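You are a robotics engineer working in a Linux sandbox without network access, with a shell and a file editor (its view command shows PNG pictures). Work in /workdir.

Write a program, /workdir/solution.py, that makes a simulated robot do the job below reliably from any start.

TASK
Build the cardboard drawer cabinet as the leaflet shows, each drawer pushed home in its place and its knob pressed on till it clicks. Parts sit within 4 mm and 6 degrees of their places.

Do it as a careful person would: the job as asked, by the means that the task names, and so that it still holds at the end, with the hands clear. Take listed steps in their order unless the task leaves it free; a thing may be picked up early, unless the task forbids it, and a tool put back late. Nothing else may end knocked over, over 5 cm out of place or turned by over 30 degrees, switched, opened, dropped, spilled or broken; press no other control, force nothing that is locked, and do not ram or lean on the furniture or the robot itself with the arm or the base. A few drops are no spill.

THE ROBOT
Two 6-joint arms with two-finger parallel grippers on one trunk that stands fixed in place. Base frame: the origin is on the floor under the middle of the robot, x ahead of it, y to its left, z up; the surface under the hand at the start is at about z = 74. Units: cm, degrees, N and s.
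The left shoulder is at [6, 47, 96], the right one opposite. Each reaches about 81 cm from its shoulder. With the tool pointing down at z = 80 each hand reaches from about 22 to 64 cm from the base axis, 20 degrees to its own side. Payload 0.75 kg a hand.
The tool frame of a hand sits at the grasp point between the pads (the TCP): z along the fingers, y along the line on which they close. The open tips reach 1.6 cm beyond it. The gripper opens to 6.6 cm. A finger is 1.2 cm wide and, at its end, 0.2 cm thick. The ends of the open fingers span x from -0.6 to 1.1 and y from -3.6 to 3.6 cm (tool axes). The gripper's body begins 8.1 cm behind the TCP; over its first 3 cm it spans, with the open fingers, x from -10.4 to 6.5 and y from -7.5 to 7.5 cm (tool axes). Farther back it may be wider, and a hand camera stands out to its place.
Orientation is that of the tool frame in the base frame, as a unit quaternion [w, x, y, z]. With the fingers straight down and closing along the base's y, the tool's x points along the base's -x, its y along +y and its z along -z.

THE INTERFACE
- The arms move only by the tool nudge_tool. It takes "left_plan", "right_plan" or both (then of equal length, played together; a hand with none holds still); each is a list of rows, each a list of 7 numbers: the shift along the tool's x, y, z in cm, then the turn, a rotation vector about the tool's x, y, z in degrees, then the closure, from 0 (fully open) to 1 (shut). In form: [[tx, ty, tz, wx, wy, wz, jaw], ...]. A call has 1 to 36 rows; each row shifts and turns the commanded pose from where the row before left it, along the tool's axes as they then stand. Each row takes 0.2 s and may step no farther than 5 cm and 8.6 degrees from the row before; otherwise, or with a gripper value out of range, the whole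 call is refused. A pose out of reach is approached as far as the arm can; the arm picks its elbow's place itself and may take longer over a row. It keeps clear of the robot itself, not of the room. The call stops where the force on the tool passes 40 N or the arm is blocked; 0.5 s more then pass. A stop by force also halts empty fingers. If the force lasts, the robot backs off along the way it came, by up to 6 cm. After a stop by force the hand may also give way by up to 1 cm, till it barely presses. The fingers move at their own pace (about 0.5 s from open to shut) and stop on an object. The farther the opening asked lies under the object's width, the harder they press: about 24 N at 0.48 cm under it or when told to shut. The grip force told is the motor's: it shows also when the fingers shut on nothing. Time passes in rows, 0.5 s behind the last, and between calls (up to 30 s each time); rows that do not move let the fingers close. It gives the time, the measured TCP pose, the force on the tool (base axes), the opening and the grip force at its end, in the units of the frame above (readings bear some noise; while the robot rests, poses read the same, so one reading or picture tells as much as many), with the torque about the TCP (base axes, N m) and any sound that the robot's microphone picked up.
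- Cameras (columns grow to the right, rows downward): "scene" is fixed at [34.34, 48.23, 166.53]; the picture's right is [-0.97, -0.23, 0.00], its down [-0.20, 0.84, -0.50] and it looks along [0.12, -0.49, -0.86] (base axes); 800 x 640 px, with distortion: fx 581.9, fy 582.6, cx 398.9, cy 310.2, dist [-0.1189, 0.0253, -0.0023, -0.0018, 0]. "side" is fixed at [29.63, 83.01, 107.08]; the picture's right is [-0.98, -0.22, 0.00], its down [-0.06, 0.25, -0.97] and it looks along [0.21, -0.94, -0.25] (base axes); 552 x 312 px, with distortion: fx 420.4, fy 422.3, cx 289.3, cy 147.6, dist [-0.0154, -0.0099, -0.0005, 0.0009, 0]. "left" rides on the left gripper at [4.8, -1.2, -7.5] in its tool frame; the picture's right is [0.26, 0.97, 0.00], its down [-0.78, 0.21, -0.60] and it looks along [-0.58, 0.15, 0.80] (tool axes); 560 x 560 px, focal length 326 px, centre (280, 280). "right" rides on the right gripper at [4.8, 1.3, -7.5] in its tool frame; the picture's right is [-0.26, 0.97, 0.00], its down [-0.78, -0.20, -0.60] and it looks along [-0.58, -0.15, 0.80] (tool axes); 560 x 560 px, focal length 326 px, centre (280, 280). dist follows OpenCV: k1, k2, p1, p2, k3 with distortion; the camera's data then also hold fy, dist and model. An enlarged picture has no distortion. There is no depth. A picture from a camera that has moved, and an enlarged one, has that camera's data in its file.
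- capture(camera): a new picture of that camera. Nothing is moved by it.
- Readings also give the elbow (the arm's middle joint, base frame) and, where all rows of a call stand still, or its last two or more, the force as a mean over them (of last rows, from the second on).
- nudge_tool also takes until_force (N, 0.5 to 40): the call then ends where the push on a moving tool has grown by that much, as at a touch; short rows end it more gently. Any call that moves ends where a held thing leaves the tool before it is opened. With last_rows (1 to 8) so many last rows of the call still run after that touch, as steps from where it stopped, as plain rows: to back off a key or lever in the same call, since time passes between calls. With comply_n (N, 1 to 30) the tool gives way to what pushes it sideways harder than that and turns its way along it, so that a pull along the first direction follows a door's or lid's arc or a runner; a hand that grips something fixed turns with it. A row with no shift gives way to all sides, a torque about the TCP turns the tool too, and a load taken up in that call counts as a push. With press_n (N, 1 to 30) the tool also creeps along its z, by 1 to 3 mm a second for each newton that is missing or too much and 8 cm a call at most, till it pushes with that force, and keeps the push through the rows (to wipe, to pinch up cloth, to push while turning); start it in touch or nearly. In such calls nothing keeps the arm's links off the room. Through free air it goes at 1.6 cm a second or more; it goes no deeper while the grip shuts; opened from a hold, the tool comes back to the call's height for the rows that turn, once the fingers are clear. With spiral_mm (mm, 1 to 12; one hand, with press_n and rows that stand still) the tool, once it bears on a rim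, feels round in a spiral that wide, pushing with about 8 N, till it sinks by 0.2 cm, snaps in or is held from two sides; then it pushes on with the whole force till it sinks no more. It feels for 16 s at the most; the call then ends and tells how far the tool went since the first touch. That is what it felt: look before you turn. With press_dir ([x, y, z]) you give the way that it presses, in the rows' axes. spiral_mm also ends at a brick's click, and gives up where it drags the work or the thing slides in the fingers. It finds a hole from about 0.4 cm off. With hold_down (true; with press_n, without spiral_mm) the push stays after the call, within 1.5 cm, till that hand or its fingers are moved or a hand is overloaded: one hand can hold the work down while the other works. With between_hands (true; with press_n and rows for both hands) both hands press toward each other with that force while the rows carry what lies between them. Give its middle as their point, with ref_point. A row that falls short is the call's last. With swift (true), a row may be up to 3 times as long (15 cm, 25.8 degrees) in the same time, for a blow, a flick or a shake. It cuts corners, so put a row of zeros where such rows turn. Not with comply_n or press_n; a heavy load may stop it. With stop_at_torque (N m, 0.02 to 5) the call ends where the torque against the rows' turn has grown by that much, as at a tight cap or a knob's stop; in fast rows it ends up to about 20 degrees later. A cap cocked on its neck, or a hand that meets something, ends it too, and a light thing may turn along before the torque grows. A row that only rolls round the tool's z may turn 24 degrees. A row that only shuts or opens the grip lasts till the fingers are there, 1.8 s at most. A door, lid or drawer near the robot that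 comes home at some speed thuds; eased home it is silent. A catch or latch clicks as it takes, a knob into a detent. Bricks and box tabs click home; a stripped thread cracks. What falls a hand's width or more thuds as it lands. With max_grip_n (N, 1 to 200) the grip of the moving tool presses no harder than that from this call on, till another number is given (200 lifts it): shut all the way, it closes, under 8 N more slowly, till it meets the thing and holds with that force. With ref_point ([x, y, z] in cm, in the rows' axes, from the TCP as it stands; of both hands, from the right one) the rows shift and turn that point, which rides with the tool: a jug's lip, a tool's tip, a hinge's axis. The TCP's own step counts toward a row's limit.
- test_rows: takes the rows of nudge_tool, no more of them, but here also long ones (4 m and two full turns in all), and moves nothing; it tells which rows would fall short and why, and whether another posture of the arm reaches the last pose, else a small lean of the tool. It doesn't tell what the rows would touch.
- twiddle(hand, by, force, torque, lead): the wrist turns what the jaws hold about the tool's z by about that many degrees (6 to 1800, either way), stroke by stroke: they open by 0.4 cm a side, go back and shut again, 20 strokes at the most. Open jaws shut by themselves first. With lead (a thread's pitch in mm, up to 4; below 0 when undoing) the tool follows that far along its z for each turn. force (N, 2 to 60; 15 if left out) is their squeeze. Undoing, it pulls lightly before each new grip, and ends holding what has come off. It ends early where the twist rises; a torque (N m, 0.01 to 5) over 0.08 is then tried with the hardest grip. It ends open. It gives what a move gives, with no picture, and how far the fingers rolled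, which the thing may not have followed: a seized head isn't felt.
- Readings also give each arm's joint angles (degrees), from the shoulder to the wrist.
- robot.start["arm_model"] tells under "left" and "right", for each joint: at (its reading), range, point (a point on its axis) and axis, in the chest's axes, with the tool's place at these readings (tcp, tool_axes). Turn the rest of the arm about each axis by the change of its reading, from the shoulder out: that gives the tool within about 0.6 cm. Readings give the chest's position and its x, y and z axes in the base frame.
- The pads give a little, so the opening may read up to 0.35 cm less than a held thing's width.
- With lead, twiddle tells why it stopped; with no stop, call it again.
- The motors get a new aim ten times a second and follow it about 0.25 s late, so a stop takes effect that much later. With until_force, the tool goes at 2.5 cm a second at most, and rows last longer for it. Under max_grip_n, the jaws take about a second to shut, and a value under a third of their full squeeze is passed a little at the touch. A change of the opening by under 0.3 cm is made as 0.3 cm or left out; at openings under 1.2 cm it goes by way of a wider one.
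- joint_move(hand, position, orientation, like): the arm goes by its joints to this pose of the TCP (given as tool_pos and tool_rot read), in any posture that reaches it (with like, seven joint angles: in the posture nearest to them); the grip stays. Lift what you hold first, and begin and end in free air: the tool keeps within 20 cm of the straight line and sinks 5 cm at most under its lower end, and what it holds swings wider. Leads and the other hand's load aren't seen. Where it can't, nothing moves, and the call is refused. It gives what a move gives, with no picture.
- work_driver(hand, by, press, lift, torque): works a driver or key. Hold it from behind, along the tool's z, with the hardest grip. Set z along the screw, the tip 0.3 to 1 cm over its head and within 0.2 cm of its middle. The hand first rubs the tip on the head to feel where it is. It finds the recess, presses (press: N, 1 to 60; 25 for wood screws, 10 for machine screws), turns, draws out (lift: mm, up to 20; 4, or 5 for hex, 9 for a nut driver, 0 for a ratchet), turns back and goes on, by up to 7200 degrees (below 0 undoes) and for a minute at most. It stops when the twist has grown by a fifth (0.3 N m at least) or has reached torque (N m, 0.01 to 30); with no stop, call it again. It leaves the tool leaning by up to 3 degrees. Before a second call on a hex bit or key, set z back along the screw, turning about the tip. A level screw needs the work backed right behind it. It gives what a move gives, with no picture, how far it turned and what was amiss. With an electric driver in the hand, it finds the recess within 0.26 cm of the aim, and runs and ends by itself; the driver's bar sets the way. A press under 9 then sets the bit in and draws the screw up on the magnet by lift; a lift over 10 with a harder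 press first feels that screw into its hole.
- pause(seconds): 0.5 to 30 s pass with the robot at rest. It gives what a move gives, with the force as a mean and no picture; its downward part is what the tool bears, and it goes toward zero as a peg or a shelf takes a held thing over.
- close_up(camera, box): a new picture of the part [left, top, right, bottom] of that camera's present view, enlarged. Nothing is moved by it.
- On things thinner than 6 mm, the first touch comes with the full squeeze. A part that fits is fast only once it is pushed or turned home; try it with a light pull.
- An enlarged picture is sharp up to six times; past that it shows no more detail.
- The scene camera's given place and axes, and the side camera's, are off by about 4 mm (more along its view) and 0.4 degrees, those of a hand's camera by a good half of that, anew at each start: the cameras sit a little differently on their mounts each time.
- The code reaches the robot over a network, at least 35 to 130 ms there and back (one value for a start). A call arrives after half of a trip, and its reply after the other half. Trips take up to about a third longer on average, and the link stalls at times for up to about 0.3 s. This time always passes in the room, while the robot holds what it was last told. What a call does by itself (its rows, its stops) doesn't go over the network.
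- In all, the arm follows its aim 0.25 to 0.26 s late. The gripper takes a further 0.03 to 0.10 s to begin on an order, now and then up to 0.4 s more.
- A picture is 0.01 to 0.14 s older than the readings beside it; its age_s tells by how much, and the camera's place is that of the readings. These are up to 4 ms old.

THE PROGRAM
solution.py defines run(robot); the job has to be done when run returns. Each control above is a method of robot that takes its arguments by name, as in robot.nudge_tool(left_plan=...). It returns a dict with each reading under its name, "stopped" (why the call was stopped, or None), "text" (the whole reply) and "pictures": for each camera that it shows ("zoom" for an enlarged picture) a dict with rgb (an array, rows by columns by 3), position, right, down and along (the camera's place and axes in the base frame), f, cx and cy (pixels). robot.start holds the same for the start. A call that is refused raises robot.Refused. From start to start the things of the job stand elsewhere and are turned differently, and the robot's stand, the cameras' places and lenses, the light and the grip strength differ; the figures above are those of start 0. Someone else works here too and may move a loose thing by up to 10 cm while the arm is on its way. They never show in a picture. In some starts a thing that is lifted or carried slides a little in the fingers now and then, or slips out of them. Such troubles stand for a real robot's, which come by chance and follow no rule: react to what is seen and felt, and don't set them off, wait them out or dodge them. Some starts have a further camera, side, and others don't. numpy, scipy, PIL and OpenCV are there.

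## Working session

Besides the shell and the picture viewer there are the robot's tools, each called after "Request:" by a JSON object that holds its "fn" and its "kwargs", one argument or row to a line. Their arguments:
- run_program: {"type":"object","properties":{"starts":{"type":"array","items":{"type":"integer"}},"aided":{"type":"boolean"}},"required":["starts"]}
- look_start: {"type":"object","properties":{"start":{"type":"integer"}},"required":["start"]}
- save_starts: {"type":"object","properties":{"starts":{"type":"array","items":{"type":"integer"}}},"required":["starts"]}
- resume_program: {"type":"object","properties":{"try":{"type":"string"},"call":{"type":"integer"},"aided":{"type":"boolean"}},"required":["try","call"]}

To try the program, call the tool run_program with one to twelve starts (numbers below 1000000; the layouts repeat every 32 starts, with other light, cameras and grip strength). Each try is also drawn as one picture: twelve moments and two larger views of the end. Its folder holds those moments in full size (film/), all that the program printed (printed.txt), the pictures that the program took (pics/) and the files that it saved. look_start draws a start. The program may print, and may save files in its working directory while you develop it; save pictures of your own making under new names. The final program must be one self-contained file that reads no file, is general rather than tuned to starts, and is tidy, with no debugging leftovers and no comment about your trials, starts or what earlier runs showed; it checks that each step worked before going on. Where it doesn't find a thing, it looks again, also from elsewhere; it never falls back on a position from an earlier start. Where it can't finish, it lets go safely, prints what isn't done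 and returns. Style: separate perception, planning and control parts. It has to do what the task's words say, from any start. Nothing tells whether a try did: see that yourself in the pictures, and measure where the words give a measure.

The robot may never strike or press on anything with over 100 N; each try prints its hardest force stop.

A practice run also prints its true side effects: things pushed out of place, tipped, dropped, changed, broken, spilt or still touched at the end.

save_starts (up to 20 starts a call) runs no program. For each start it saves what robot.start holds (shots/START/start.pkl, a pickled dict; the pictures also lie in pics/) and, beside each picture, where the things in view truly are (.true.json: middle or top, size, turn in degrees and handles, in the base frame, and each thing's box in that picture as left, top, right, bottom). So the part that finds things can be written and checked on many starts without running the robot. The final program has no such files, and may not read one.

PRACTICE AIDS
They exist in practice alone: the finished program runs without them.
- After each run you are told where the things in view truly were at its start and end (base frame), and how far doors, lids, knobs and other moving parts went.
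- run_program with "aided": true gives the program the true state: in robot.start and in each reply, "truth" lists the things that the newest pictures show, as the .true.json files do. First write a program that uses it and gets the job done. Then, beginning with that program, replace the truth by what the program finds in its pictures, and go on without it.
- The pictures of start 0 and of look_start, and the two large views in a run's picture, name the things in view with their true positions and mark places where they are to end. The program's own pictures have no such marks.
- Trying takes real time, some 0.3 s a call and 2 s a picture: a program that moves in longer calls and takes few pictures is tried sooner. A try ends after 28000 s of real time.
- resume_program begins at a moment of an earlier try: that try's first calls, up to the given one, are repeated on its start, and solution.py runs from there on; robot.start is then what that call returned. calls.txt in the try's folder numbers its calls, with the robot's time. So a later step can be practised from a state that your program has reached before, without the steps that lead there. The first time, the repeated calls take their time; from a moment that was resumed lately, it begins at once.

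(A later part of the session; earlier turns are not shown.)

```bash
cd /workdir; cat src/g_planner.py src/g2_site.py
```

```text
from e2_eyes import *  # dev

# =============================================================================
# Planning, part 1: free space, postures and paths
# Joint angles here are the true ones.
# =============================================================================

PLATFORM_FRONT, PLATFORM_TOP, FARTHEST = 16.5, 83.5, 78.0
TRAVEL_MARGIN = 2.0


class Room:
    """What an arm has to keep clear of: shapes, the table, the robot's own stand and the room's wall."""

    def __init__(self, obstacles, table, floor=TRAY_TOP, margin=0.0):
        self.obstacles = [(shape, inverse(T), apply(T, shape.middle)) for shape, T in obstacles]
        self.table, self.floor, self.margin = table, floor, margin

    def clearance(self, balls):
        """For each set of balls its least distance from everything, as far as the travel margin."""
        centres, radii = balls[..., :3].reshape(-1, 3), balls[..., 3].ravel() + self.margin
        free = np.full(len(radii), TRAVEL_MARGIN)
        if self.table is not None:
            x, y, z = centres.T
            fixed = [z - self.floor, y - self.table.right, FARTHEST - x, np.maximum(x - PLATFORM_FRONT, z - PLATFORM_TOP)]
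            free = np.minimum(free, np.min(fixed, axis=0) - radii)
        low, high = centres.min(0), centres.max(0)
        for shape, back, middle in self.obstacles:
            if np.linalg.norm(middle - middle.clip(low, high)) < shape.radius + radii.max() + TRAVEL_MARGIN:
                local = apply(back, centres)
                near = np.flatnonzero(np.maximum(local - shape.high, shape.low - local).max(1) - radii < free)
                if len(near):
                    free[near] = np.minimum(free[near], shape.clearance(local[near]) - radii[near])
        return free.reshape(balls.shape[:-1]).min(-1)


def placed_balls(poses, balls):
    centres = np.einsum("mij,nj->mni", poses[:, :3, :3], balls[:, :3]) + poses[:, None, :3, 3]
    return np.concatenate([centres, np.broadcast_to(balls[:, 3:], (*centres.shape[:2], 1))], axis=2)


def arm_balls(hand, angles, opening, load=()):
    """For each posture the balls round the hand, the forearm and the load's points (tool axes)."""
    poses, joints, _ = hand.arm.kinematics.chain(np.atleast_2d(angles))
    own = np.vstack([hand_balls(hand.side, round(opening, 1)), np.pad(np.reshape(load, (-1, 3)), ((0, 0), (0, 1)))])
    forearm = joints[:, 2, None] + np.linspace(0, 0.85, 6)[:, None] * (joints[:, 3] - joints[:, 2])[:, None]
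    return np.concatenate([placed_balls(poses, own), np.pad(forearm, ((0, 0), (0, 0), (0, 1)), constant_values=3.8)], axis=1)


def swept_balls(side, poses, opening):
    """The hand's balls along straight lines between tool poses of one orientation."""
    places = np.concatenate([np.linspace(a, b, 2 + int(np.linalg.norm(b - a) / 0.8)) for a, b in itertools.pairwise(poses[:, :3, 3])])
    steps = np.repeat(poses[:1], len(places), axis=0)
    steps[:, :3, 3] = places
    return placed_balls(steps, hand_balls(side, round(opening, 1)))


def strain(hand, angles):
    """How awkward postures are: near a joint's end, with a straight wrist or with much roll; inf where impossible."""
    reading = angles - hand.parent.offsets
    slack = np.minimum(reading - JOINT_LOW, JOINT_HIGH - reading) / DEG
    cost = (np.maximum(1 - slack / 18, 0) ** 2).sum(-1) + np.maximum(2 - np.abs(reading[..., 4]) / (11 * DEG), 0) ** 2
    cost += 0.4 * (reading[..., 3] / (90 * DEG)) ** 2 + 0.1 * (reading[..., 5] / (90 * DEG)) ** 2 + 0.2 * (reading[..., 4] < 0)
    return np.where(np.nan_to_num(slack.min(-1), nan=-1) > 0, cost, np.inf)


def postures(hand, poses):
    """For ways of a few tool poses each (..., k, 4, 4): the angles at each pose, and the way's strain."""
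    angles = np.stack([hand.arm.kinematics.solve(poses, flipped) for flipped in (False, True)])
    jumps = np.nan_to_num(np.abs(np.diff(angles, axis=-2))).max((-1, -2), initial=0) > 60 * DEG
    costs = np.where(jumps, np.inf, strain(hand, angles).max(-1))
    return np.where((costs[0] <= costs[1])[..., None, None], angles[0], angles[1]), costs.min(0)


def grow_path(start, goal, passable, detours):
    """Postures that join the start to the goal: from both a tree grows toward the detours until they meet. None if they don't."""
    def distance(a, b):
        return np.linalg.norm((a - b) * [1, 1, 0.8, 0.4, 0.5, 0.3])

    trees = [[start]], [[goal]]
    for n, q in enumerate(detours):
        branch = min(trees[n % 2], key=lambda branch: distance(branch[-1], q))
        q = q + (branch[-1] - q) * max(1 - 25 * DEG / max(distance(branch[-1], q), DEG), 0)
        if passable(branch[-1], q):
            trees[n % 2].append(branch + [q])
            for other in sorted(trees[1 - n % 2], key=lambda other: distance(other[-1], q))[:2]:
                if passable(q, other[-1]):
                    return (branch + [q] + other[::-1])[:: -1 if n % 2 else 1]
    return None


def find_path(hand, room, start, goal, opening, load=()):
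    """Postures after the start that lead to the goal on straight joint moves; None if there is no such path."""
    kinematics = hand.arm.kinematics
    ends = kinematics.tool([start, goal])
    at_ends = room.clearance(arm_balls(hand, [start, goal], opening, load))

    def is_free(angles):
        away = np.linalg.norm(kinematics.tool(angles)[:, None, :3, 3] - ends[:, :3, 3], axis=2)
        needed = np.minimum(TRAVEL_MARGIN - 0.1, (at_ends - 0.12 + 0.15 * away).min(1))
        return np.all(room.clearance(arm_balls(hand, angles, opening, load)) >= needed)

    def passable(a, b):
        angles = np.linspace(a, b, 2 + int((np.abs(b - a) * [55, 55, 45, 20, 25, 12]).sum() / 1.6))
        return is_free(angles[::-7]) and is_free(angles)

    def detours():
        """Postures for the start's side and the goal's by turns: first plain ways out, then ever wilder ones."""
        rng = np.random.default_rng(0)
        for back, up in ((0, 4), (4, 2), (0, 9), (4, 8), (9, 3), (9, 9), (3, 16)):
            for T, q in zip(ends, (start, goal)):
                out = kinematics.nearest(lifted(T @ shift(z=-back), (0, 0, up)), q)
                yield out if np.all((out > JOINT_LOW) & (out < JOINT_HIGH)) else q - 1.5 * up * DEG * np.eye(6)[1]
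        for scatter in np.linspace(0.3, 2.0, 500):
            q = start + rng.uniform() * (goal - start) + scatter * DEG * (rng.normal(size=6) * [20, 14, 18, 20, 24, 25] - [0, 18, 0, 0, 0, 0])
            q = np.clip(q, JOINT_LOW + 3 * DEG, JOINT_HIGH - 3 * DEG)
            if kinematics.tool(q)[0, 3] < max(*ends[:, 0, 3], 54) + 3:
                yield q

    path = [start, goal] if passable(start, goal) else grow_path(start, goal, passable, detours())
    if path is None:
        return None
    shortened = [0]
    while shortened[-1] < len(path) - 1:
        last = shortened[-1]
        shortened.append(next(n for n in range(len(path) - 1, last, -1) if n == last + 1 or passable(path[last], path[n])))
    return [path[n] for n in shortened[1:]]


# =============================================================================
# Planning, part 2: which hand takes a part how, and by which route it gets to its place
# =============================================================================

HOVER, HANDOVER_COST, REGRASP_COST = 5.0, 4.0, 6.0
LIFTING_REACH = 52.0  # with the wrist farther out, the shoulder can hardly lift the plinth


@dataclass(eq=False)
class Stroke:
    """A hand's straight way to a grasp on a part that is at a pose, with the joint angles at the way's points."""

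    hand: Hand
    grasp: Grasp
    part: np.ndarray
    angles: np.ndarray
    cost: float
    entry: list = None
    lift: float = 0.0


@dataclass(eq=False)
class Step:
    """One move of a route: "pick", "hand over" (with the giver's stroke first), "put down" or "fit"."""

    action: str
    strokes: list

    @property
    def cost(self):
        return sum(stroke.cost for stroke in self.strokes)


def tightness(clearance):
    return math.inf if clearance < 0.05 else 2.0 * max(1 - clearance / 0.7, 0) ** 2


def lift_for(kind, T, obstacles):
    """How far a part has to go straight up to be clear of its neighbours."""
    points = apply(T, kind.points)
    tops = [points[:, 2].min() + 2.0]
    for shape, other in obstacles:
        corners = apply(other, shape.vertices)
        if np.linalg.norm(points[:, None, :2] - corners[::1 + len(corners) // 40, :2], axis=2).min() < 4.5:
            tops.append(corners[:, 2].max())
    return min(max(tops) - points[:, 2].min() + 1.5, 7.5)


def picks(hand, kind, T, obstacles, table, grasps=None):
    """The strokes by which the hand can take up a part that rests at T, the least strained first."""
    grasps = grasps or kind.grasps
    lift = lift_for(kind, T, obstacles)
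    at = T @ np.array([grasp.pose for grasp in grasps])
    ways = np.stack([at @ shift(z=-HOVER), at, shift(z=lift) @ at], axis=1)
    angles, costs = postures(hand, ways)
    costs += [grasp.cost for grasp in grasps]
    if kind is PLINTH:
        costs += (np.fmax(hand.arm.kinematics.stretch(angles[:, 1]) - LIFTING_REACH, 0) / 3) ** 2
    floor = min(apply(T, kind.shape.vertices)[:, 2].min(), TRAY_TOP) - 0.1
    room, own = Room(obstacles, table, floor), Room([(kind.shape, T)], None)
    for i in np.argsort(costs)[: np.isfinite(costs).sum()]:
        if placed_balls(at[i : i + 1], hand_balls(hand.side, 1.0))[0, :, 2].min() < floor:
            continue
        coming, going = swept_balls(hand.side, ways[i, :2], grasps[i].opening), swept_balls(hand.side, ways[i, 1:], grasps[i].width)
        clearance = room.clearance(np.concatenate([coming, going])).min()
        if clearance > 0.05 and own.clearance(coming).min() > -0.07 and room.clearance(arm_balls(hand, angles[i], 1.0)[:, -6:]).min() > 0:
            yield Stroke(hand, grasps[i], T, angles[i], costs[i] + tightness(clearance), lift=lift)


def fittings(hand, place, base, obstacles, table, grasps=None):
    """The strokes by which the hand can bring a part into its place on a host at base, the least strained first."""
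    kind = place.kind
    options = list(itertools.product(range(len(place.entries)), kind.symmetries if grasps else kind.symmetries[:1], grasps or kind.grasps))
    at = np.array([place.pose @ S @ grasp.pose for _, S, grasp in options])
    shifts = np.array([[pose(point) for point in entry] for entry in place.entries])[[n for n, _, _ in options]]
    ways = base @ shifts @ at[:, None]
    ways = np.concatenate([ways, ways[:, -1:] @ shift(z=-HOVER)], axis=1)
    angles, costs = postures(hand, ways)
    costs += [grasp.cost + 0.7 * n for n, _, grasp in options]
    room = Room(obstacles, table, TRAY_TOP - 0.2)
    for i in np.argsort(costs)[: np.isfinite(costs).sum()]:
        n, S, grasp = options[i]
        clearance = room.clearance(swept_balls(hand.side, ways[i, -2:], grasp.opening)).min()
        if clearance > 0.05:
            clearance = min(clearance, room.clearance(swept_balls(hand.side, ways[i, :-1], grasp.width)).min())
        if clearance > 0.05 and room.clearance(arm_balls(hand, angles[i], 1.0)[:, -6:]).min() > 0:
            for S, twin in [(S, grasp)] if grasps else kind.twins[grasp]:
                yield Stroke(hand, twin, place.pose @ S, angles[i], costs[i] + tightness(clearance), entry=place.entries[n])


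@functools.cache
def turns_in_air():
    ups = [v for v in itertools.product((-1, 0, 1), repeat=3) if any(v)]
    tipped = [inverse(frame((0, 0, 0), up, np.cross(up, (0.3, 0.5, 0.8)))) for up in ups]
    return np.array([turn(Z, yaw) @ T for T in tipped for yaw in range(0, 360, 24)])


@functools.lru_cache(maxsize=4000)
def link_costs(kind, grasp):
    """Rough costs of getting from a grasp to each of the kind's grasps: in the air, and by way of the table."""
    relative = inverse(grasp.pose) @ kind.grasp_poses
    apart = np.degrees(np.arccos(relative[:, 2, 2].clip(-1, 1)))
    in_air = np.where(apart > 50, HANDOVER_COST + ((apart - 115) / 70) ** 2, np.inf)
    giver = Room([(hand_shape(round(opening, 1)), np.eye(4)) for opening in (grasp.width, grasp.opening)] + [(CAMERA_SHAPE, np.eye(4))], None)
    for opening in {other.opening for other in kind.grasps}:
        same = np.flatnonzero(np.isfinite(in_air) & [other.opening == opening for other in kind.grasps])
        if len(same):
            clearances = giver.clearance(placed_balls(relative[same], hand_balls("right", round(opening - 0.7, 1))))
            in_air[same] += [tightness(c / 2) for c in clearances]
    by_table = np.full(len(relative), np.inf)
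    for rest in kind.rests:
        first, second = np.degrees(np.arccos(-(rest @ grasp.pose)[2, 2].clip(-1, 1))), np.degrees(np.arccos(-(rest @ kind.grasp_poses)[:, 2, 2].clip(-1, 1)))
        if first < 76 and is_steady(kind, rest):
            by_table = np.minimum(by_table, np.where(second < 76, REGRASP_COST + (first / 50) ** 2 + (second / 50) ** 2, np.inf))
    return in_air + kind.grasp_costs, by_table + kind.grasp_costs


def is_steady(kind, rest):
    """Whether a part can be left like that: not a panel on its edge, and not the back where it can't be pinched."""
    return kind is not BACK and (kind is not WALL or abs(rest[2, 0]) > 0.9)


def eyes_round(target, distance, azimuths, elevations):
    return np.array([target + distance * (direction(a) * math.cos(e * DEG) + Z * math.sin(e * DEG)) for a in azimuths for e in elevations])


def share_shown(shape, T, eye, bodies):
    """How much of the shape shows from the eye past the bodies, as a share of the square round it."""
    middle = apply(T, shape.middle)
    sight = frame(middle, middle - eye, -Z + 0.01 * X)
    rays = apply(sight, np.mgrid[-1:1:16j, -1:1:16j, 0:0:1j].reshape(3, -1).T * shape.radius) - eye
    reach = shape.cast(apply(inverse(T), eye), rays @ T[:3, :3])[0]
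    hits = rays[np.isfinite(reach)] * reach[np.isfinite(reach), None]
    return np.sum(~hidden(hits, [(body, shift(*-eye) @ at) for body, at in bodies])) / len(rays)


class Planner:
    def __init__(self, world):
        self.world = world
        self.hands = list(world.hands.values())

    def other(self, hand):
        return self.hands[1 - self.hands.index(hand)]

    def path(self, hand, goal, opening=None):
        """A path from where the hand is, with what it holds, past everything else."""
        other = self.other(hand)
        room = Room(self.world.obstacles([hand.load]) + other.bodies(), self.world.table)
        load = () if hand.load is None else apply(hand.load.local, hand.load.kind.points)
        return find_path(hand, room, hand.angles, goal, hand.arm.opening if opening is None else opening, load)

    def parking(self, hand):
        """A posture that leaves the table to the other arm and to the cameras."""
        outward = 1 if hand.side == "left" else -1
        return np.array([10 * outward + 15 * (outward < 0), -38, 116, 0, 82, 0]) * DEG

    def easiest(self, hand, angles, costs, room, opening):
        """The least costly of the postures that is free, or None."""
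        load = () if hand.load is None else apply(hand.load.local, hand.load.kind.points)
        costs = costs + 0.3 * np.nan_to_num(np.abs(angles - hand.angles).max(1))
        for i in np.argsort(costs)[: min(np.isfinite(costs).sum(), 600)]:
            if room.clearance(arm_balls(hand, angles[i], opening, load))[0] > TRAVEL_MARGIN - 0.1:
                return angles[i]
        return None

    def facing(self, hand, target, eyes):
        """Postures and their strain, eye by eye, in which the hand's camera sees the target above the fingers."""
        cameras = [frame(eye, target - eye, -Z + 0.01 * X) @ turn(Z, roll) @ turn(X, -17) for eye in eyes for roll in range(0, 360, 20)]
        angles, costs = postures(hand, (np.array(cameras) @ inverse(self.world.mounts[hand.side]))[:, None])
        return angles[:, 0], costs.reshape(len(eyes), -1)

    def viewpoint(self, hand, target, distance, azimuths=range(0, 360, 30), elevations=(50, 65, 80)):
        angles, costs = self.facing(hand, target, eyes_round(target, distance, azimuths, elevations))
        return self.easiest(hand, angles, costs.ravel(), Room(self.world.obstacles(), self.world.table), FULL_OPENING)

    def watching(self, hand, stroke, thing, T):
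        """A free posture from which the hand sees much of a part at T while the other hand makes its stroke; None if there is none."""
        working = [stroke.hand.arm.kinematics.bodies(q, stroke.grasp.opening) for q in stroke.angles]
        obstacles, target = self.world.obstacles([thing]), apply(T, thing.shape.middle)
        camera = self.world.cameras[hand.side].pose
        eyes = np.vstack([*(eyes_round(target, near + 0.9 * thing.shape.radius, range(0, 360, 20), (18, 32, 48)) for near in (17, 24)), camera[:3, 3]])
        angles, costs = self.facing(hand, target, eyes)
        ahead = apply(inverse(camera @ turn(X, 17)), target)
        angles[-1], costs[-1] = hand.angles, np.inf
        if unit(ahead)[2] > math.cos(16 * DEG) and ahead[2] < 36:
            costs[-1, -1] = -0.3
        shown = np.array([np.isfinite(row).any() and share_shown(thing.shape, T, eye, obstacles + working[-2]) for eye, row in zip(eyes, costs)], float)
        shown /= np.linalg.norm(eyes - target, axis=1)
        costs += np.where(shown > 0, -5 * np.sqrt(shown / max(shown.max(), 1e-9)), np.inf)[:, None]
        room = Room(obstacles + [body for bodies in working for body in bodies] + [(thing.shape, shift(z=6) @ T)], self.world.table, margin=1.0)
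        return self.easiest(hand, angles, costs.ravel(), room, FULL_OPENING)

    def holding(self, hand, roof, stroke, point):
        """A stroke by which the hand can bear on the roof's front near a point while the other hand makes its stroke; None if there is none.
        The hand leans in its arm's plane, where the joints are strong."""
        working = [body for q in stroke.angles for body in stroke.hand.arm.kinematics.bodies(q, stroke.grasp.opening)]
        across, shoulder = apply(inverse(roof.pose), np.array([point, hand.arm.kinematics.shoulder]))
        holds = []
        for spot in HOLDING_SPOTS:
            closing = direction(heading(spot - shoulder) + 90)
            holds += pinches(spot, closing, -Z, range(-50, 51, 10), 0.0, 0.15 * abs(spot[0] - 0.7 * across[0]), gap=0, rise=0.5)
        room = Room(working, None)
        options = picks(hand, ROOF, roof.pose, self.world.obstacles([roof]), self.world.table, holds)
        return next((option for option in options if room.clearance(arm_balls(hand, option.angles[:2], 0.0)).min() > 1.2), None)

    def showing(self, hand, camera):
        """A free posture in which the hand shows the telling side of its load to a fixed camera; None if there is none."""
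        thing, eye = hand.load, self.world.cameras[camera].pose[:3, 3]
        spots = [(x, y, z) for x in (38, 48) for y in (-12, 2, 16) for z in (100, 108)]
        parts = np.concatenate([pose(spot) @ turns_in_air() @ pose(-thing.shape.middle) for spot in spots])
        facing = np.einsum("ni,ni->n", parts[:, :3, :3] @ thing.kind.telling, unit(eye - parts[:, :3, 3]))
        parts, facing = parts[facing > 0.55], facing[facing > 0.55]
        angles, costs = postures(hand, (parts @ inverse(thing.local))[:, None])
        for i in np.flatnonzero(np.isfinite(costs)):
            links = hand.arm.kinematics.bodies(angles[i, 0], hand.arm.opening)[1:3]
            costs[i] += 4 * hidden(apply(parts[i], thing.shape.vertices[:8]) - eye, [(shape, shift(*-eye) @ T) for shape, T in links]).mean() - facing[i]
        return self.easiest(hand, angles[:, 0], costs, Room(self.world.obstacles([thing]), self.world.table), hand.arm.opening)

    def handover(self, kind, giver, given, taker, taken, obstacles):
        """The best meeting of both hands in the air, or None."""
        table = self.world.table
        spots = [(x, y, z) for x in (36, 44, 52) for y in (-6, 6) for z in (93, 101)]
        parts = np.concatenate([pose(spot) @ turns_in_air() @ pose(-kind.shape.middle) for spot in spots])
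        costs = np.array([0.04 * (z - 93) + 0.5 * (not table.is_bare(np.array([[x, y]]))[0]) for x, y, z in spots]).repeat(len(turns_in_air()))
        sides = []
        for hand, grasp in ((giver, given), (taker, taken)):
            wrists = (parts @ grasp.pose @ shift(z=-HAND_LENGTH))[:, :3, 3]
            costs = costs + np.where((np.linalg.norm(wrists - hand.arm.kinematics.shoulder, axis=1) < 60) & (wrists[:, 2] > 88), 0, np.inf)
        parts, costs = parts[np.isfinite(costs)], costs[np.isfinite(costs)]
        for hand, grasp in ((giver, given), (taker, taken)):
            at = parts @ grasp.pose
            ways = np.stack([at @ shift(z=-HOVER - 1), at], axis=1)
            angles, strains = postures(hand, ways)
            sides.append((hand, grasp, angles, ways, strains))
            costs = costs + strains
        room = Room(obstacles, table)
        for i in np.argsort(costs)[: min(np.isfinite(costs).sum(), 12)]:
            clearances = []
            for (hand, grasp, angles, ways, _), (other, held, across, _, _) in (sides, sides[::-1]):
                facing = Room(other.arm.kinematics.bodies(across[i, 1], held.width), None)
                load = apply(inverse(grasp.pose), kind.points)
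                clearances.append(room.clearance(arm_balls(hand, angles[i], grasp.opening, load)).min() - 1.2)
                clearances.append(facing.clearance(swept_balls(hand.side, ways[i], grasp.opening)).min())
                clearances.append(facing.clearance(arm_balls(hand, angles[i], grasp.width)).min())
            if min(clearances) > 0.1:
                return Step("hand over", [Stroke(hand, grasp, parts[i], angles[i], costs[i] / 2) for hand, grasp, angles, _, _ in sides])
        return None

    def put_down(self, kind, giver, given, taker, taken, obstacles, steady=True):
        """The best way to leave the part on a free piece of the table for the next grasp, or None."""
        table = self.world.table
        reach = np.linalg.norm(kind.shape.high - kind.shape.low) / 2
        rests = [rest for rest in kind.rests if (is_steady(kind, rest) or not steady) and max((rest @ grasp.pose)[2, 2] for grasp in (given, taken)) < -0.2]
        parts = np.array([flat_pose(x, y, TABLE_TOP, yaw) @ rest for x, y in table.free_spots(obstacles, 0.75 * reach + 1) for yaw in range(0, 360, 20) for rest in rests])
        if len(parts) == 0:
            return None
        costs = sum(postures(hand, (parts @ grasp.pose)[:, None])[1] for hand, grasp in ((giver, given), (taker, taken)))
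        for i in np.argsort(costs)[: min(np.isfinite(costs).sum(), 12)]:
            strokes = [next(picks(hand, kind, parts[i], obstacles, table, [grasp]), None) for hand, grasp in ((giver, given), (taker, taken))]
            if None not in strokes:
                return Step("put down", strokes)
        return None

    def route(self, thing, goals, shunned=(), most=4):
        """The cheapest steps from where the part is to the end of one of the strokes that goals(hand, grasps) gives."""
        kind, table, obstacles = thing.kind, self.world.table, self.world.obstacles([thing])
        ends = {(stroke.hand, stroke.grasp): stroke for hand in self.hands for stroke in reversed(list(goals(hand, None)))}
        queue, order, done = [], itertools.count(), set()
        beyond = HANDOVER_COST + min((stroke.cost for stroke in ends.values()), default=math.inf)

        def penalty(grasp):
            return 3.0 * shunned.count(grasp)

        def push(cost, hold, steps, link=None):
            ahead = 0 if hold is None else min(ends[hold].cost - hold[1].cost if hold in ends else math.inf, beyond)
            if cost + ahead < math.inf and hold not in done:
                heapq.heappush(queue, (cost + ahead, next(order), cost, hold, steps, link))

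        if thing.loose:
            for hand in self.hands:
                for stroke in picks(hand, kind, thing.pose, obstacles, table):
                    push(stroke.cost + penalty(stroke.grasp), (hand, stroke.grasp), [Step("pick", [stroke])])
        else:
            hold = (thing.parent, replace(thing.parent.grasp, pose=inverse(thing.local)))
            ends.update({hold: replace(stroke, cost=stroke.cost + penalty(thing.parent.grasp)) for stroke in itertools.islice(goals(hold[0], [hold[1]]), 1)})
            push(0.0, hold, [])
        trials = 0
        while queue and trials < 250:
            _, _, cost, hold, steps, link = heapq.heappop(queue)
            if hold is None:
                return steps
            if hold in done:
                continue
            if link is not None:
                trials += 1
                step = link[0](kind, *link[1], *hold, obstacles)
                if step is not None:
                    push(cost + 0.3 * step.cost + penalty(hold[1]), hold, steps + [step])
                continue
            done.add(hold)
            if hold in ends:
                push(cost + ends[hold].cost - hold[1].cost, None, steps + [Step("fit", [ends[hold]])])
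            if len(steps) < most:
                in_air, by_table = link_costs(kind, hold[1])
                for i in np.flatnonzero(np.isfinite(in_air)) if kind is not PLINTH else ():
                    push(cost + in_air[i], (self.other(hold[0]), kind.grasps[i]), steps, (self.handover, hold))
                for i, hand in itertools.product(np.flatnonzero(np.isfinite(by_table)), self.hands):
                    push(cost + by_table[i], (hand, kind.grasps[i]), steps, (self.put_down, hold))
        return None

    def route_to_place(self, thing, place, shunned=()):
        obstacles, base = self.world.obstacles([thing]), self.world.host_of(place).pose
        return self.route(thing, lambda hand, grasps: fittings(hand, place, base, obstacles, self.world.table, grasps), shunned)

    def route_to_rest(self, thing, T, shunned=(), most=3):
        obstacles = self.world.obstacles([thing])
        return self.route(thing, lambda hand, grasps: picks(hand, thing.kind, T, obstacles, self.world.table, grasps), shunned, most)
from g_planner import *  # dev

# =============================================================================
# Planning, part 3: where on the table to build
# =============================================================================


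def rehearse(world, site, limit):
    """The strain of fitting the parts with the plinth at the site, as long as it stays under the limit."""
    total = 0.0
    waiting = [thing for thing in world.things if thing is not world.plinth]
    for n in sorted(range(len(LEAFLET)), key=lambda n: LEAFLET[n].kind not in DRAWERS.values()):
        place, later = LEAFLET[n], [other.kind for other in LEAFLET[n + 1 :]]
        obstacles = [(PLINTH.shape, site)] + [(other.kind.shape, site @ other.host_pose @ other.pose) for other in LEAFLET[:n]]
        obstacles += [(thing.kind.shape, thing.pose) for thing in waiting if thing.kind in later]
        costs = []
        for hand in sorted(world.hands.values(), key=lambda hand: (hand.side == "left") != (place.kind in (WALL, BACK, ROOF))):
            stroke = next(fittings(hand, place, site @ place.host_pose, obstacles, world.table), None)
            costs.append(math.inf if stroke is None else stroke.cost + 3.0 * len(costs))
            if min(costs) < 4:
                break
        total += min(costs)
        if total > limit:
            return math.inf
    return total


def sites(world):
    """Poses of the plinth on bare table with the cabinet's front about toward the robot, the most central first."""
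    table = world.table
    table.bare |= ndimage.binary_dilation(table.footprint(PLINTH.shape, world.plinth.pose), iterations=2) & ndimage.binary_closing(table.bare, iterations=16)
    room = table.room_at(world.obstacles([world.plinth]))
    ranked = []
    for x, y, yaw in itertools.product(np.arange(44, 59, 2.0), np.arange(-18, 9, 1.0), range(230, 311, 10)):
        T = flat_pose(x, y, TABLE_TOP, yaw)
        margin = room[table.index(apply(T, PLINTH.points))].min()
        if margin > 0.6:
            ranked.append((((x - 51) / 4) ** 2 + ((y + 6) / 8) ** 2 + ((yaw - 272) / 20) ** 2 + max(2.5 - margin, 0), T))
    return [T for _, T in sorted(ranked, key=lambda entry: entry[0])]


def choose_site(world, planner):
    """Where the cabinet is the easiest to build, of the places that the plinth can get to; None if there is none."""
    plinth, distinct = world.plinth, []
    for T in sites(world):
        if len(distinct) < 40 and not any(distance < 2.5 and angle < 12 for distance, angle in (gap_between(T, other) for other in distinct)):
            distinct.append(T)
    best, lowest = plinth.pose, rehearse(world, plinth.pose, 90) - 8 if plinth.loose else math.inf
    for steps, tried, enough in ((1, 10, 0), (1, 40, 42), (2, 3, 42)):
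        for T in distinct[:tried] if lowest > enough else ():
            route = planner.route_to_rest(plinth, T, most=steps)
            if route is not None:
                carrying = sum(2 + 0.5 * step.cost for step in route[1:])
                cost = carrying + rehearse(world, T, min(lowest, 90) - carrying)
                best, lowest = (T, cost) if cost < lowest else (best, lowest)
    return best if lowest < math.inf else None
```

```bash
cd /workdir; cat src/k_skills.py src/k2_fitting.py
```

```text
from j_scout import *  # dev

# =============================================================================
# Control, part 4: picking, handing over and putting down, by sight
# =============================================================================


class Handling:
    def __init__(self, world, eyes, planner, motion, scout):
        self.world, self.eyes, self.planner, self.motion, self.scout = world, eyes, planner, motion, scout

    def measure_load(self, hand, views):
        return self.eyes.measure(views, hand.load, grip_doubt(hand.load, 0.5, 9, 2))

    def study_load(self, hand, cameras=()):
        """Measures how the part now lies in the fingers, and makes sure that it is there."""
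        thing = hand.load
        thing.loosen(grip_doubt(thing, 0.08, 1.0, 0.4))
        if self.measure_load(hand, self.eyes.shots([hand.side, *cameras], [thing])):
            return
        views, believed = self.eyes.shots([hand.side, *self.eyes.fixed], [thing]), self.world.belief.save()
        for swing in (0, 25, -25, 50, -50, 75, -75):
            thing.local = pose(FINGERTIP) @ turn(Y, swing) @ pose(-FINGERTIP) @ thing.local
            if self.measure_load(hand, views):
                return
            self.world.belief.restore(believed)
        if hand.slack < 0.1:
            self.world.forget(thing)
        raise Setback(f"the {thing.kind.name} is not to be seen in the {hand.side} hand")

    def close_on(self, hand, thing, grasp):
        """Shuts the fingers on the part, which is the hand's load from then on."""
        self.motion.grip(hand, 0.0, max_grip_n=grasp.squeeze)
        met = hand.arm.opening
        if not grasp.width - 0.3 < met < grasp.width + 0.3:
            self.motion.grip(hand, max(grasp.opening, min(met + 0.8, FULL_OPENING)))
            self.back_off(hand)
            raise Setback(f"the {hand.side} hand shut to {met:.1f} cm on the {thing.kind.name}")
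        off = step_between(hand.pose, thing.pose @ grasp.pose)
        thing.reset(hand, moved(np.eye(4), off * [1, 0, 1, 0, 1, 0]) @ inverse(grasp.pose), np.zeros((6, 6)))
        thing.loosen(grip_doubt(thing, 0.15, 1.2))
        hand.load, hand.grasp, hand.slack = thing, grasp, max(met - 0.9, 0.4 * met)
        hand.arm.friction.upset()

    def let_go(self, hand):
        hand.load = None
        self.motion.grip(hand, hand.grasp.opening)
        hand.arm.friction.upset()

    def back_off(self, hand, distance=HOVER):
        self.motion.glide(hand, hand.pose @ shift(z=-distance), free=False)

    def pick(self, thing, stroke):
        hand, grasp, world = stroke.hand, stroke.grasp, self.world
        self.motion.make_room(stroke, apply(inverse(grasp.pose), thing.kind.points))
        self.motion.go(hand, stroke.angles[0], grasp.opening)
        for distance, within in ((2.5, 0.15), (0.0, 0.12)):
            neighbours = [other for other in self.scout.around(thing.middle, 8) if other is not thing]
            self.scout.review([self.eyes.shoot(hand.side)], [thing, *neighbours[:3]])
            if thing.misses:
                raise Setback(f"the {thing.kind.name} is not where it was")
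            shifted, turned = gap_between(stroke.part @ grasp.pose, thing.pose @ grasp.pose)
            stroke = next(picks(hand, thing.kind, thing.pose, world.obstacles([thing]), world.table, [grasp]), None)
            if stroke is None or shifted > 1.5 or turned > 15:
                raise Setback(f"the {thing.kind.name} lies otherwise than it seemed")
            self.motion.reach(hand, thing.pose @ grasp.pose @ shift(z=-distance), within)
        self.close_on(hand, thing, grasp)
        self.motion.glide(hand, lifted(hand.pose, (0, 0, stroke.lift + 0.5 * (thing is world.plinth))), pace=0.25)
        self.study_load(hand)

    def tell_direction(self, hand):
        """Shows a part that may be the wrong way round to the scene camera."""
        self.motion.park(self.planner.other(hand))
        angles = self.planner.showing(hand, "scene")
        if angles is not None:
            self.motion.go(hand, angles)
            self.study_load(hand, ["scene"])

    def hand_over(self, thing, giving, taking):
        giver, taker, grasp = giving.hand, taking.hand, taking.grasp
        self.motion.go(giver, giving.angles[1])
        self.study_load(giver, ["scene"])
        waiting = taker.arm.kinematics.nearest(thing.pose @ grasp.pose @ shift(z=-HOVER - 1), taking.angles[0])
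        if not np.isfinite(strain(taker, waiting)):
            raise Setback(f"the {thing.kind.name} has moved in the fingers")
        self.motion.go(taker, waiting, grasp.opening)
        for distance, within in ((3.0, 0.15), (0.0, 0.1)):
            if not self.measure_load(giver, [self.eyes.shoot(taker.side)]):
                raise Setback(f"the {taker.side} hand does not see the {thing.kind.name}")
            self.motion.reach(taker, thing.pose @ grasp.pose @ shift(z=-distance), within)
        self.close_on(taker, thing, grasp)
        self.let_go(giver)
        self.back_off(giver, HOVER + 1)
        self.study_load(taker, [giver.side])
        self.motion.park(giver)

    def put_down(self, thing, stroke):
        hand = stroke.hand
        self.motion.make_room(stroke, apply(thing.local, thing.kind.points))
        self.motion.go(hand, stroke.angles[2])
        self.study_load(hand, self.eyes.fixed)
        T = stroke.part @ inverse(thing.local)
        self.motion.reach(hand, lifted(T, (0, 0, 1.2)), 0.2)
        self.motion.glide(hand, lifted(T, (0, 0, -0.25)), pace=0.1, free=False)
        self.let_go(hand)
        thing.reset(None, stroke.part, resting_doubt(thing.kind, stroke.part, 0.4, 2.5, 0.02, 0.1))
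        self.back_off(hand)
        self.scout.review(self.eyes.shots([hand.side, "scene"], [thing]), [thing])

    def set_aside(self, hand):
        """Puts what the hand holds on a free piece of the table, if need be on its edge."""
        thing, obstacles = hand.load, self.world.obstacles([hand.load])
        held = replace(hand.grasp, pose=inverse(thing.local))
        for steady in (True, False):
            step = self.planner.put_down(thing.kind, hand, held, hand, held, obstacles, steady)
            if step is not None:
                return self.put_down(thing, step.strokes[0])
        raise Setback(f"there is nowhere to put the {thing.kind.name}")
from k_skills import *  # dev

# =============================================================================
# Control, part 5: fitting the parts into the cabinet
# =============================================================================

SHIFT_TOLERANCE, TURN_TOLERANCE = 0.36, 4.5
HOLDING_FORCE, PRESSING_FORCES = 14.0, (3, 5, 7, 9, 11, 13, 15)


class Insertion:
    """A held part on its way into its place. Points are shifts from that place, in its host's axes."""

    def __init__(self, thing, place, host, stroke, cameras):
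        self.thing, self.place, self.host, self.stroke, self.cameras = thing, place, host, stroke, cameras
        self.hand = stroke.hand
        self.look, self.gate, self.release = np.array(stroke.entry[1:])
        self.way = np.rint(unit(self.release - self.gate))
        ahead = apply(stroke.part, thing.kind.points) @ self.way
        self.front = thing.kind.points[ahead > ahead.max() - 0.5].mean(0)

    @property
    def direction(self):
        return self.host.pose[:3, :3] @ self.way

    @property
    def gauge(self):
        """What counts when aiming: where the part's leading end is across the way."""
        return gauge(apply(self.thing.local, self.front), np.clip(0.7 * self.thing.shape.radius, 1.5, 6), self.direction @ self.hand.pose[:3, :3])

    def tool_at(self, point):
        return self.host.pose @ pose(point) @ self.stroke.part @ inverse(self.thing.local)

    def miss(self, point):
        """The shift that would bring the part's leading end to the point."""
        return point + apply(self.stroke.part - inverse(self.host.pose) @ self.thing.pose, self.front)

    def across(self, shift):
        return shift - (shift @ self.way) * self.way

    def short_of(self, point):
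        """How far the part, or one end of it, is still short of the point."""
        points = self.thing.kind.points
        return np.max((apply(pose(point) @ self.stroke.part, points) - apply(inverse(self.host.pose) @ self.thing.pose, points)) @ self.way)


class Skills(Handling):
    def look_at_work(self, cameras, *things):
        """New views of the things, with the cabinet's frame measured in them."""
        world = self.world
        views = self.eyes.shots(cameras, things)
        found = [self.eyes.measure(views, world.plinth, shifting_leeway(world.plinth))]
        found += [self.eyes.measure(views, part, 4 * play_of(part)) for part in world.frame()]
        if found[0] is False and not any(found):
            world.plinth.misses += 1
            raise Setback("the cabinet is not where it was")
        return views

    def compare(self, hand, host, cameras, slide=0.04, swing=0.5):
        """Measures the held part and what it goes onto in the same pictures."""
        hand.load.loosen(grip_doubt(hand.load, slide, swing, 0.4 * swing))
        views = self.look_at_work(cameras, hand.load, host)
        if host.kind in DRAWERS.values():
            self.eyes.measure(views, host, 4 * play_of(host))
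        if not self.measure_load(hand, views):
            self.study_load(hand)

    def post_watcher(self, stroke, thing, T):
        """Brings the other hand to where it sees a part at T, at the stroke's end; returns the cameras to work with."""
        watcher = self.planner.other(stroke.hand)
        angles = self.planner.watching(watcher, stroke, thing, T)
        if angles is not None and (np.abs(angles - watcher.angles).max() < DEG or self.motion.try_to_go(watcher, angles, FULL_OPENING)):
            return [watcher.side, stroke.hand.side]
        self.motion.park(watcher)
        return [stroke.hand.side, *self.eyes.fixed]

    def line_up(self, thing, place, stroke):
        """Brings the part before its place, on a stroke for the way that it really lies in the fingers."""
        hand, world, host = stroke.hand, self.world, self.world.host_of(place)
        for _ in range(3):
            self.motion.go(hand, stroke.angles[0])
            cameras = self.post_watcher(stroke, thing, host.pose @ pose(stroke.entry[2]) @ stroke.part)
            self.compare(hand, host, cameras + self.eyes.fixed, 0.1, 1.2)
            held = replace(hand.grasp, pose=inverse(thing.local))
            strokes = list(itertools.islice(fittings(hand, place, host.pose, world.obstacles([thing]), world.table, [held]), 12))
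            if not strokes:
                break
            stroke = min(strokes, key=lambda stroke: stroke.cost + 3 * np.abs(stroke.angles[0] - hand.angles).max())
            distance, angle = gap_between(hand.pose, hand.arm.kinematics.tool(stroke.angles[0]))
            if distance < 2.5 and angle < 12:
                return Insertion(thing, place, host, stroke, cameras)
        raise Setback(f"the {thing.kind.name} does not go in as it is held")

    def aim(self, insertion, point, within=0.07):
        """Brings the part to a point in free air, and looks again as long as that takes more than a small correction."""
        hand = insertion.hand
        for _ in range(3):
            self.compare(hand, insertion.host, insertion.cameras)
            T, front = insertion.tool_at(point()), apply(insertion.thing.local, insertion.front)
            astray = np.linalg.norm(np.cross(apply(T, front) - apply(hand.pose, front), insertion.direction))
            self.motion.reach(hand, T, within, insertion.gauge)
            if astray < 4 * within:
                break

    def advance(self, insertion, point):
        """Moves the part, sideways first, on to a point, touching as it may, and measures where it has got to."""
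        sideways = insertion.across(insertion.miss(point))
        first = [insertion.tool_at(point - 0.8 * (insertion.miss(point) - sideways))] if np.linalg.norm(sideways) > 0.15 else []
        self.motion.glide(insertion.hand, *first, insertion.tool_at(point), pace=0.12, free=False)
        self.world.jostle([insertion.host])
        self.compare(insertion.hand, insertion.host, insertion.cameras + ["scene"], 0.12, 2.0)

    def work_in(self, insertion, point, slack=0.3, tries=3):
        """Advances the part to a point. Where it is caught, it is eased back toward its way and a little beyond. Returns whether it got there."""
        ease = np.zeros(3)
        for _ in range(tries):
            self.advance(insertion, point + ease)
            if insertion.miss(point) @ insertion.way < slack:
                return True
            ease = np.clip(ease + 0.6 * insertion.across(insertion.miss(point)), -0.35, 0.35)
        return False

    def lean_of_back(self):
        """How far the back's top edge stands off its line."""
        back = self.world.part_at("back")
        corners = apply(back.local, back.shape.vertices)
        return Y * (corners[corners[:, 2] > UPPER_FLOOR, 1].mean() - BACK_LINE)

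    def lower(self, insertion):
        """Sets a wall or the back into its slot. Once well between the rails, it sinks home by itself when let go."""
        gate, release = insertion.gate, insertion.release
        self.aim(insertion, lambda: gate)
        if not self.work_in(insertion, gate - 1.05 * Z, 0.35):
            return False
        self.work_in(insertion, release - 0.12 * Z, 0.4, 2)
        return insertion.short_of(release) < gate[2] - 0.7

    def cover(self, insertion):
        """Sets the deck or the roof on the walls. The roof first catches the back's top edge and then sets it upright."""
        gate, release, is_roof = insertion.gate, insertion.release, insertion.thing.kind is ROOF
        self.aim(insertion, lambda: gate + is_roof * self.lean_of_back())
        if not self.work_in(insertion, gate - 0.95 * Z + is_roof * self.lean_of_back()):
            return False
        self.work_in(insertion, release - 0.12 * Z, 0.3, 2)
        return insertion.short_of(release) < 0.45

    def slide(self, insertion):
        """Guides a drawer between its rails, a little above the floor, and sets it down part of the way in."""
        gate, release = insertion.gate, insertion.release
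        self.aim(insertion, lambda: gate)
        self.aim(insertion, lambda: gate + (0, 1.0, -0.1))
        if not all(self.work_in(insertion, gate + (0, depth, -0.15)) for depth in (2.0, 2.9, 4.2)):
            return False
        self.advance(insertion, release + 0.15 * Z)
        return insertion.short_of(release) < 1.2

    def press(self, insertion):
        """Puts a knob on its peg and, with the cabinet held down, presses it till it snaps home."""
        hand, gate, link = insertion.hand, insertion.gate, insertion.hand.arm.link
        snaps = link.snaps
        self.aim(insertion, lambda: gate - 0.4 * Y)
        for _ in range(5):
            self.aim(insertion, lambda: gate, 0.04)
            self.advance(insertion, -0.2 * Y)
            if link.snaps > snaps or insertion.short_of(insertion.release) < PEG_LENGTH - 0.15:
                break
            self.motion.glide(hand, insertion.tool_at(gate - 0.2 * Y), pace=0.12, free=False)
        else:
            return False
        if link.snaps == snaps:
            with self.holding_down(insertion), self.motion.pushing(hand, apply(insertion.thing.local, insertion.front)) as push:
                for force in PRESSING_FORCES:
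                    if not push(force * insertion.direction) or link.snaps > snaps:
                        break
            insertion.cameras = self.post_watcher(insertion.stroke, insertion.thing, insertion.thing.pose) if link.snaps == snaps else [hand.side]
        return link.snaps > snaps

    @contextlib.contextmanager
    def holding_down(self, insertion):
        """Lets the other hand's shut fingers press on the front of the roof."""
        hand, roof = self.planner.other(insertion.hand), self.world.part_at("roof")
        stroke = self.planner.holding(hand, roof, insertion.stroke, insertion.thing.middle)
        if stroke is None or not self.motion.try_to_go(hand, stroke.angles[0], 0.0):
            raise Setback("the cabinet cannot be held down")
        self.look_at_work([hand.side], roof)
        T = roof.pose @ stroke.grasp.pose
        self.motion.glide(hand, lifted(T, 1.0 * Z))
        self.motion.glide(hand, lifted(T, -0.3 * Z), pace=0.1, free=False)
        try:
            with self.motion.pushing(hand, FINGERTIP) as push:
                if not all(push(-share * HOLDING_FORCE * Z) for share in (0.4, 1.0)):
                    raise Setback("the hand does not stay on the roof")
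                yield
        finally:
            self.motion.glide(hand, lifted(hand.pose, 1.5 * Z), hand.arm.kinematics.tool(stroke.angles[0]), free=False)

    def leave(self, insertion):
        insertion.thing.detach(insertion.host, np.zeros((6, 6)))
        self.let_go(insertion.hand)
        self.back_off(insertion.hand)

    def fit(self, thing, place, stroke):
        insertion = self.line_up(thing, place, stroke)
        hand, look, gate = insertion.hand, insertion.look, insertion.gate
        insert = {WALL: self.lower, BACK: self.lower, DECK: self.cover, ROOF: self.cover, KNOB: self.press}.get(thing.kind, self.slide)
        for _ in range(3):
            self.motion.glide(hand, insertion.tool_at(look), insertion.tool_at((look + gate) / 2))
            if insert(insertion):
                break
            way_out = insertion.short_of(insertion.release) + gate @ insertion.way - insertion.release @ insertion.way
            self.motion.glide(hand, lifted(hand.pose, (min(way_out, 0) - 0.5) * insertion.direction), pace=0.15, free=False)
        else:
            raise Setback(f"the {thing.kind.name} does not go in")
        if hand.load is not None:
            self.leave(insertion)
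        self.inspect(thing, place, insertion.stroke.part, insertion.cameras)

    def inspect(self, thing, place, T, cameras):
        """Measures a part that was let go in the cabinet. It counts as built if it lies at T, or is a drawer on its way there."""
        world, host, middle = self.world, self.world.host_of(place), pose(thing.shape.middle)
        is_drawer = thing.kind in DRAWERS.values()
        thing.place = None
        world.jostle([host])
        thing.reset(host, shift(y=((thing.local - T) @ middle)[1, 3]) @ T, carried(spread(0.12, 1.5), inverse(middle)))
        leeway = carried(spread(0.6, 7), inverse(middle))
        found = self.eyes.measure(self.look_at_work(cameras + self.eyes.fixed, thing, host), thing, leeway)
        off = ((thing.local - T) @ middle)[:3, 3]
        sliding = 5.0 if is_drawer else 0.7 if thing.kind in (BACK, ROOF) else 0.3 if thing.kind is WALL else 0.0
        seated = np.linalg.norm(off / (SHIFT_TOLERANCE + sliding * Y)) < 1 and gap_between(T, thing.local)[1] < TURN_TOLERANCE + 2 * (thing.kind is BACK)
        if thing.kind is not KNOB and not (found and seated):
            thing.detach(None, leeway / 9)
            thing.misses = 0 if found else 1
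            raise Setback(f"the {place.name} does not sit in its place")
        thing.place, thing.firm = place, thing.kind in (WALL, KNOB)
        if thing.firm:
            thing.reset(host, T, np.zeros((6, 6)))
        world.rebuild()

    def push_home(self, drawer):
        """Pushes a drawer's front, with a fingertip on either side of its peg, till it is home and no farther."""
        world, place, host, short = self.world, drawer.place, drawer.parent, max(-offset_of(drawer)[1], 0.6)
        pushing = replace(place, entries=[[(0, -short - 3.5, 1.0), (0, -short - 2, 0), (0, -short - 1, 0), (0, 0, 0)]])
        options = [next(fittings(hand, pushing, host.pose, world.obstacles([drawer]), world.table, PUSHES), None) for hand in world.hands.values()]
        stroke = min(filter(None, options), key=lambda stroke: stroke.cost + np.abs(stroke.angles[0] - stroke.hand.angles).max(), default=None)
        if stroke is None:
            raise Setback(f"no hand can push the {place.name} home")
        hand = stroke.hand

        def tool_at(point):
            return host.pose @ pose(point) @ place.pose @ stroke.grasp.pose

        def still_out():
            if not self.eyes.measure(self.look_at_work(cameras, drawer, host), drawer, 4 * play_of(drawer)):
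                raise Setback(f"the {place.name} is not to be seen")
            return -offset_of(drawer)[1]

        self.motion.go(hand, stroke.angles[0], stroke.grasp.opening)
        cameras = self.post_watcher(stroke, drawer, drawer.pose)
        for point in pushing.entries[0][1:3]:
            still_out()
            self.motion.reach(hand, tool_at(point), 0.12)
        T = tool_at(-0.55 * Y)
        for _ in range(5):
            self.motion.glide(hand, T, pace=0.12, free=False)
            touched = (inverse(host.pose) @ hand.pose @ inverse(stroke.grasp.pose) - place.pose)[1, 3]
            drawer.local = shift(y=max(min(touched, 0) - offset_of(drawer)[1], 0)) @ drawer.local
            world.jostle([drawer])
            left = still_out()
            if left < 0.13:
                break
            T = lifted(hand.pose, (left - 0.03) * host.pose[:3, 1])
        self.back_off(hand)
        self.inspect(drawer, place, place.pose, cameras)

    def straighten(self, roof):
        """Takes the roof by its handle and shifts it to its place, which also sets the back upright."""
        world, place = self.world, roof.place
        handles = [grasp for grasp in ROOF.grasps if grasp.pose[2, 3] > 2]
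        options = [next(picks(hand, ROOF, roof.pose, world.obstacles([roof]), world.table, handles), None) for hand in world.hands.values()]
        stroke = min(filter(None, options), key=lambda stroke: stroke.cost, default=None)
        if stroke is None:
            raise Setback("no hand can take the roof's handle")
        hand, grasp = stroke.hand, stroke.grasp
        self.motion.go(hand, stroke.angles[0], grasp.opening)
        cameras = self.post_watcher(stroke, roof, roof.pose)
        for distance in (2.5, 0.0):
            self.look_at_work(cameras, roof)
            self.motion.reach(hand, roof.pose @ grasp.pose @ shift(z=-distance), 0.12)
        self.close_on(hand, roof, grasp)
        roof.place = None
        insertion = Insertion(roof, place, world.plinth, replace(stroke, part=place.pose, entry=place.entries[0]), cameras)
        self.compare(hand, world.plinth, cameras, 0.1, 1.2)
        self.advance(insertion, insertion.release + 0.05 * Z)
        self.leave(insertion)
        self.inspect(roof, place, place.pose, cameras)

    def look_over(self):
        """Measures the frame and the drawers once more, from afar and from the front."""
        world, plinth = self.world, self.world.plinth
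        drawers = [thing for thing in world.built() if thing.kind in DRAWERS.values()]
        self.scout.clear_view()
        world.jostle(drawers)
        for hand in world.hands.values():
            toward = heading(-plinth.pose[:3, 1]) + (-50 if hand.side == "left" else 50)
            angles = self.planner.viewpoint(hand, apply(plinth.pose, (0, -3, 8)), 28, (toward - 15, toward, toward + 15), (30, 40, 50))
            cameras = [hand.side] if angles is not None and self.motion.try_to_go(hand, angles) else []
            views = self.look_at_work(cameras + self.eyes.fixed, plinth, *world.frame())
            for drawer in drawers:
                self.eyes.measure(views, drawer, 9 * play_of(drawer))
            self.motion.park(hand)
```

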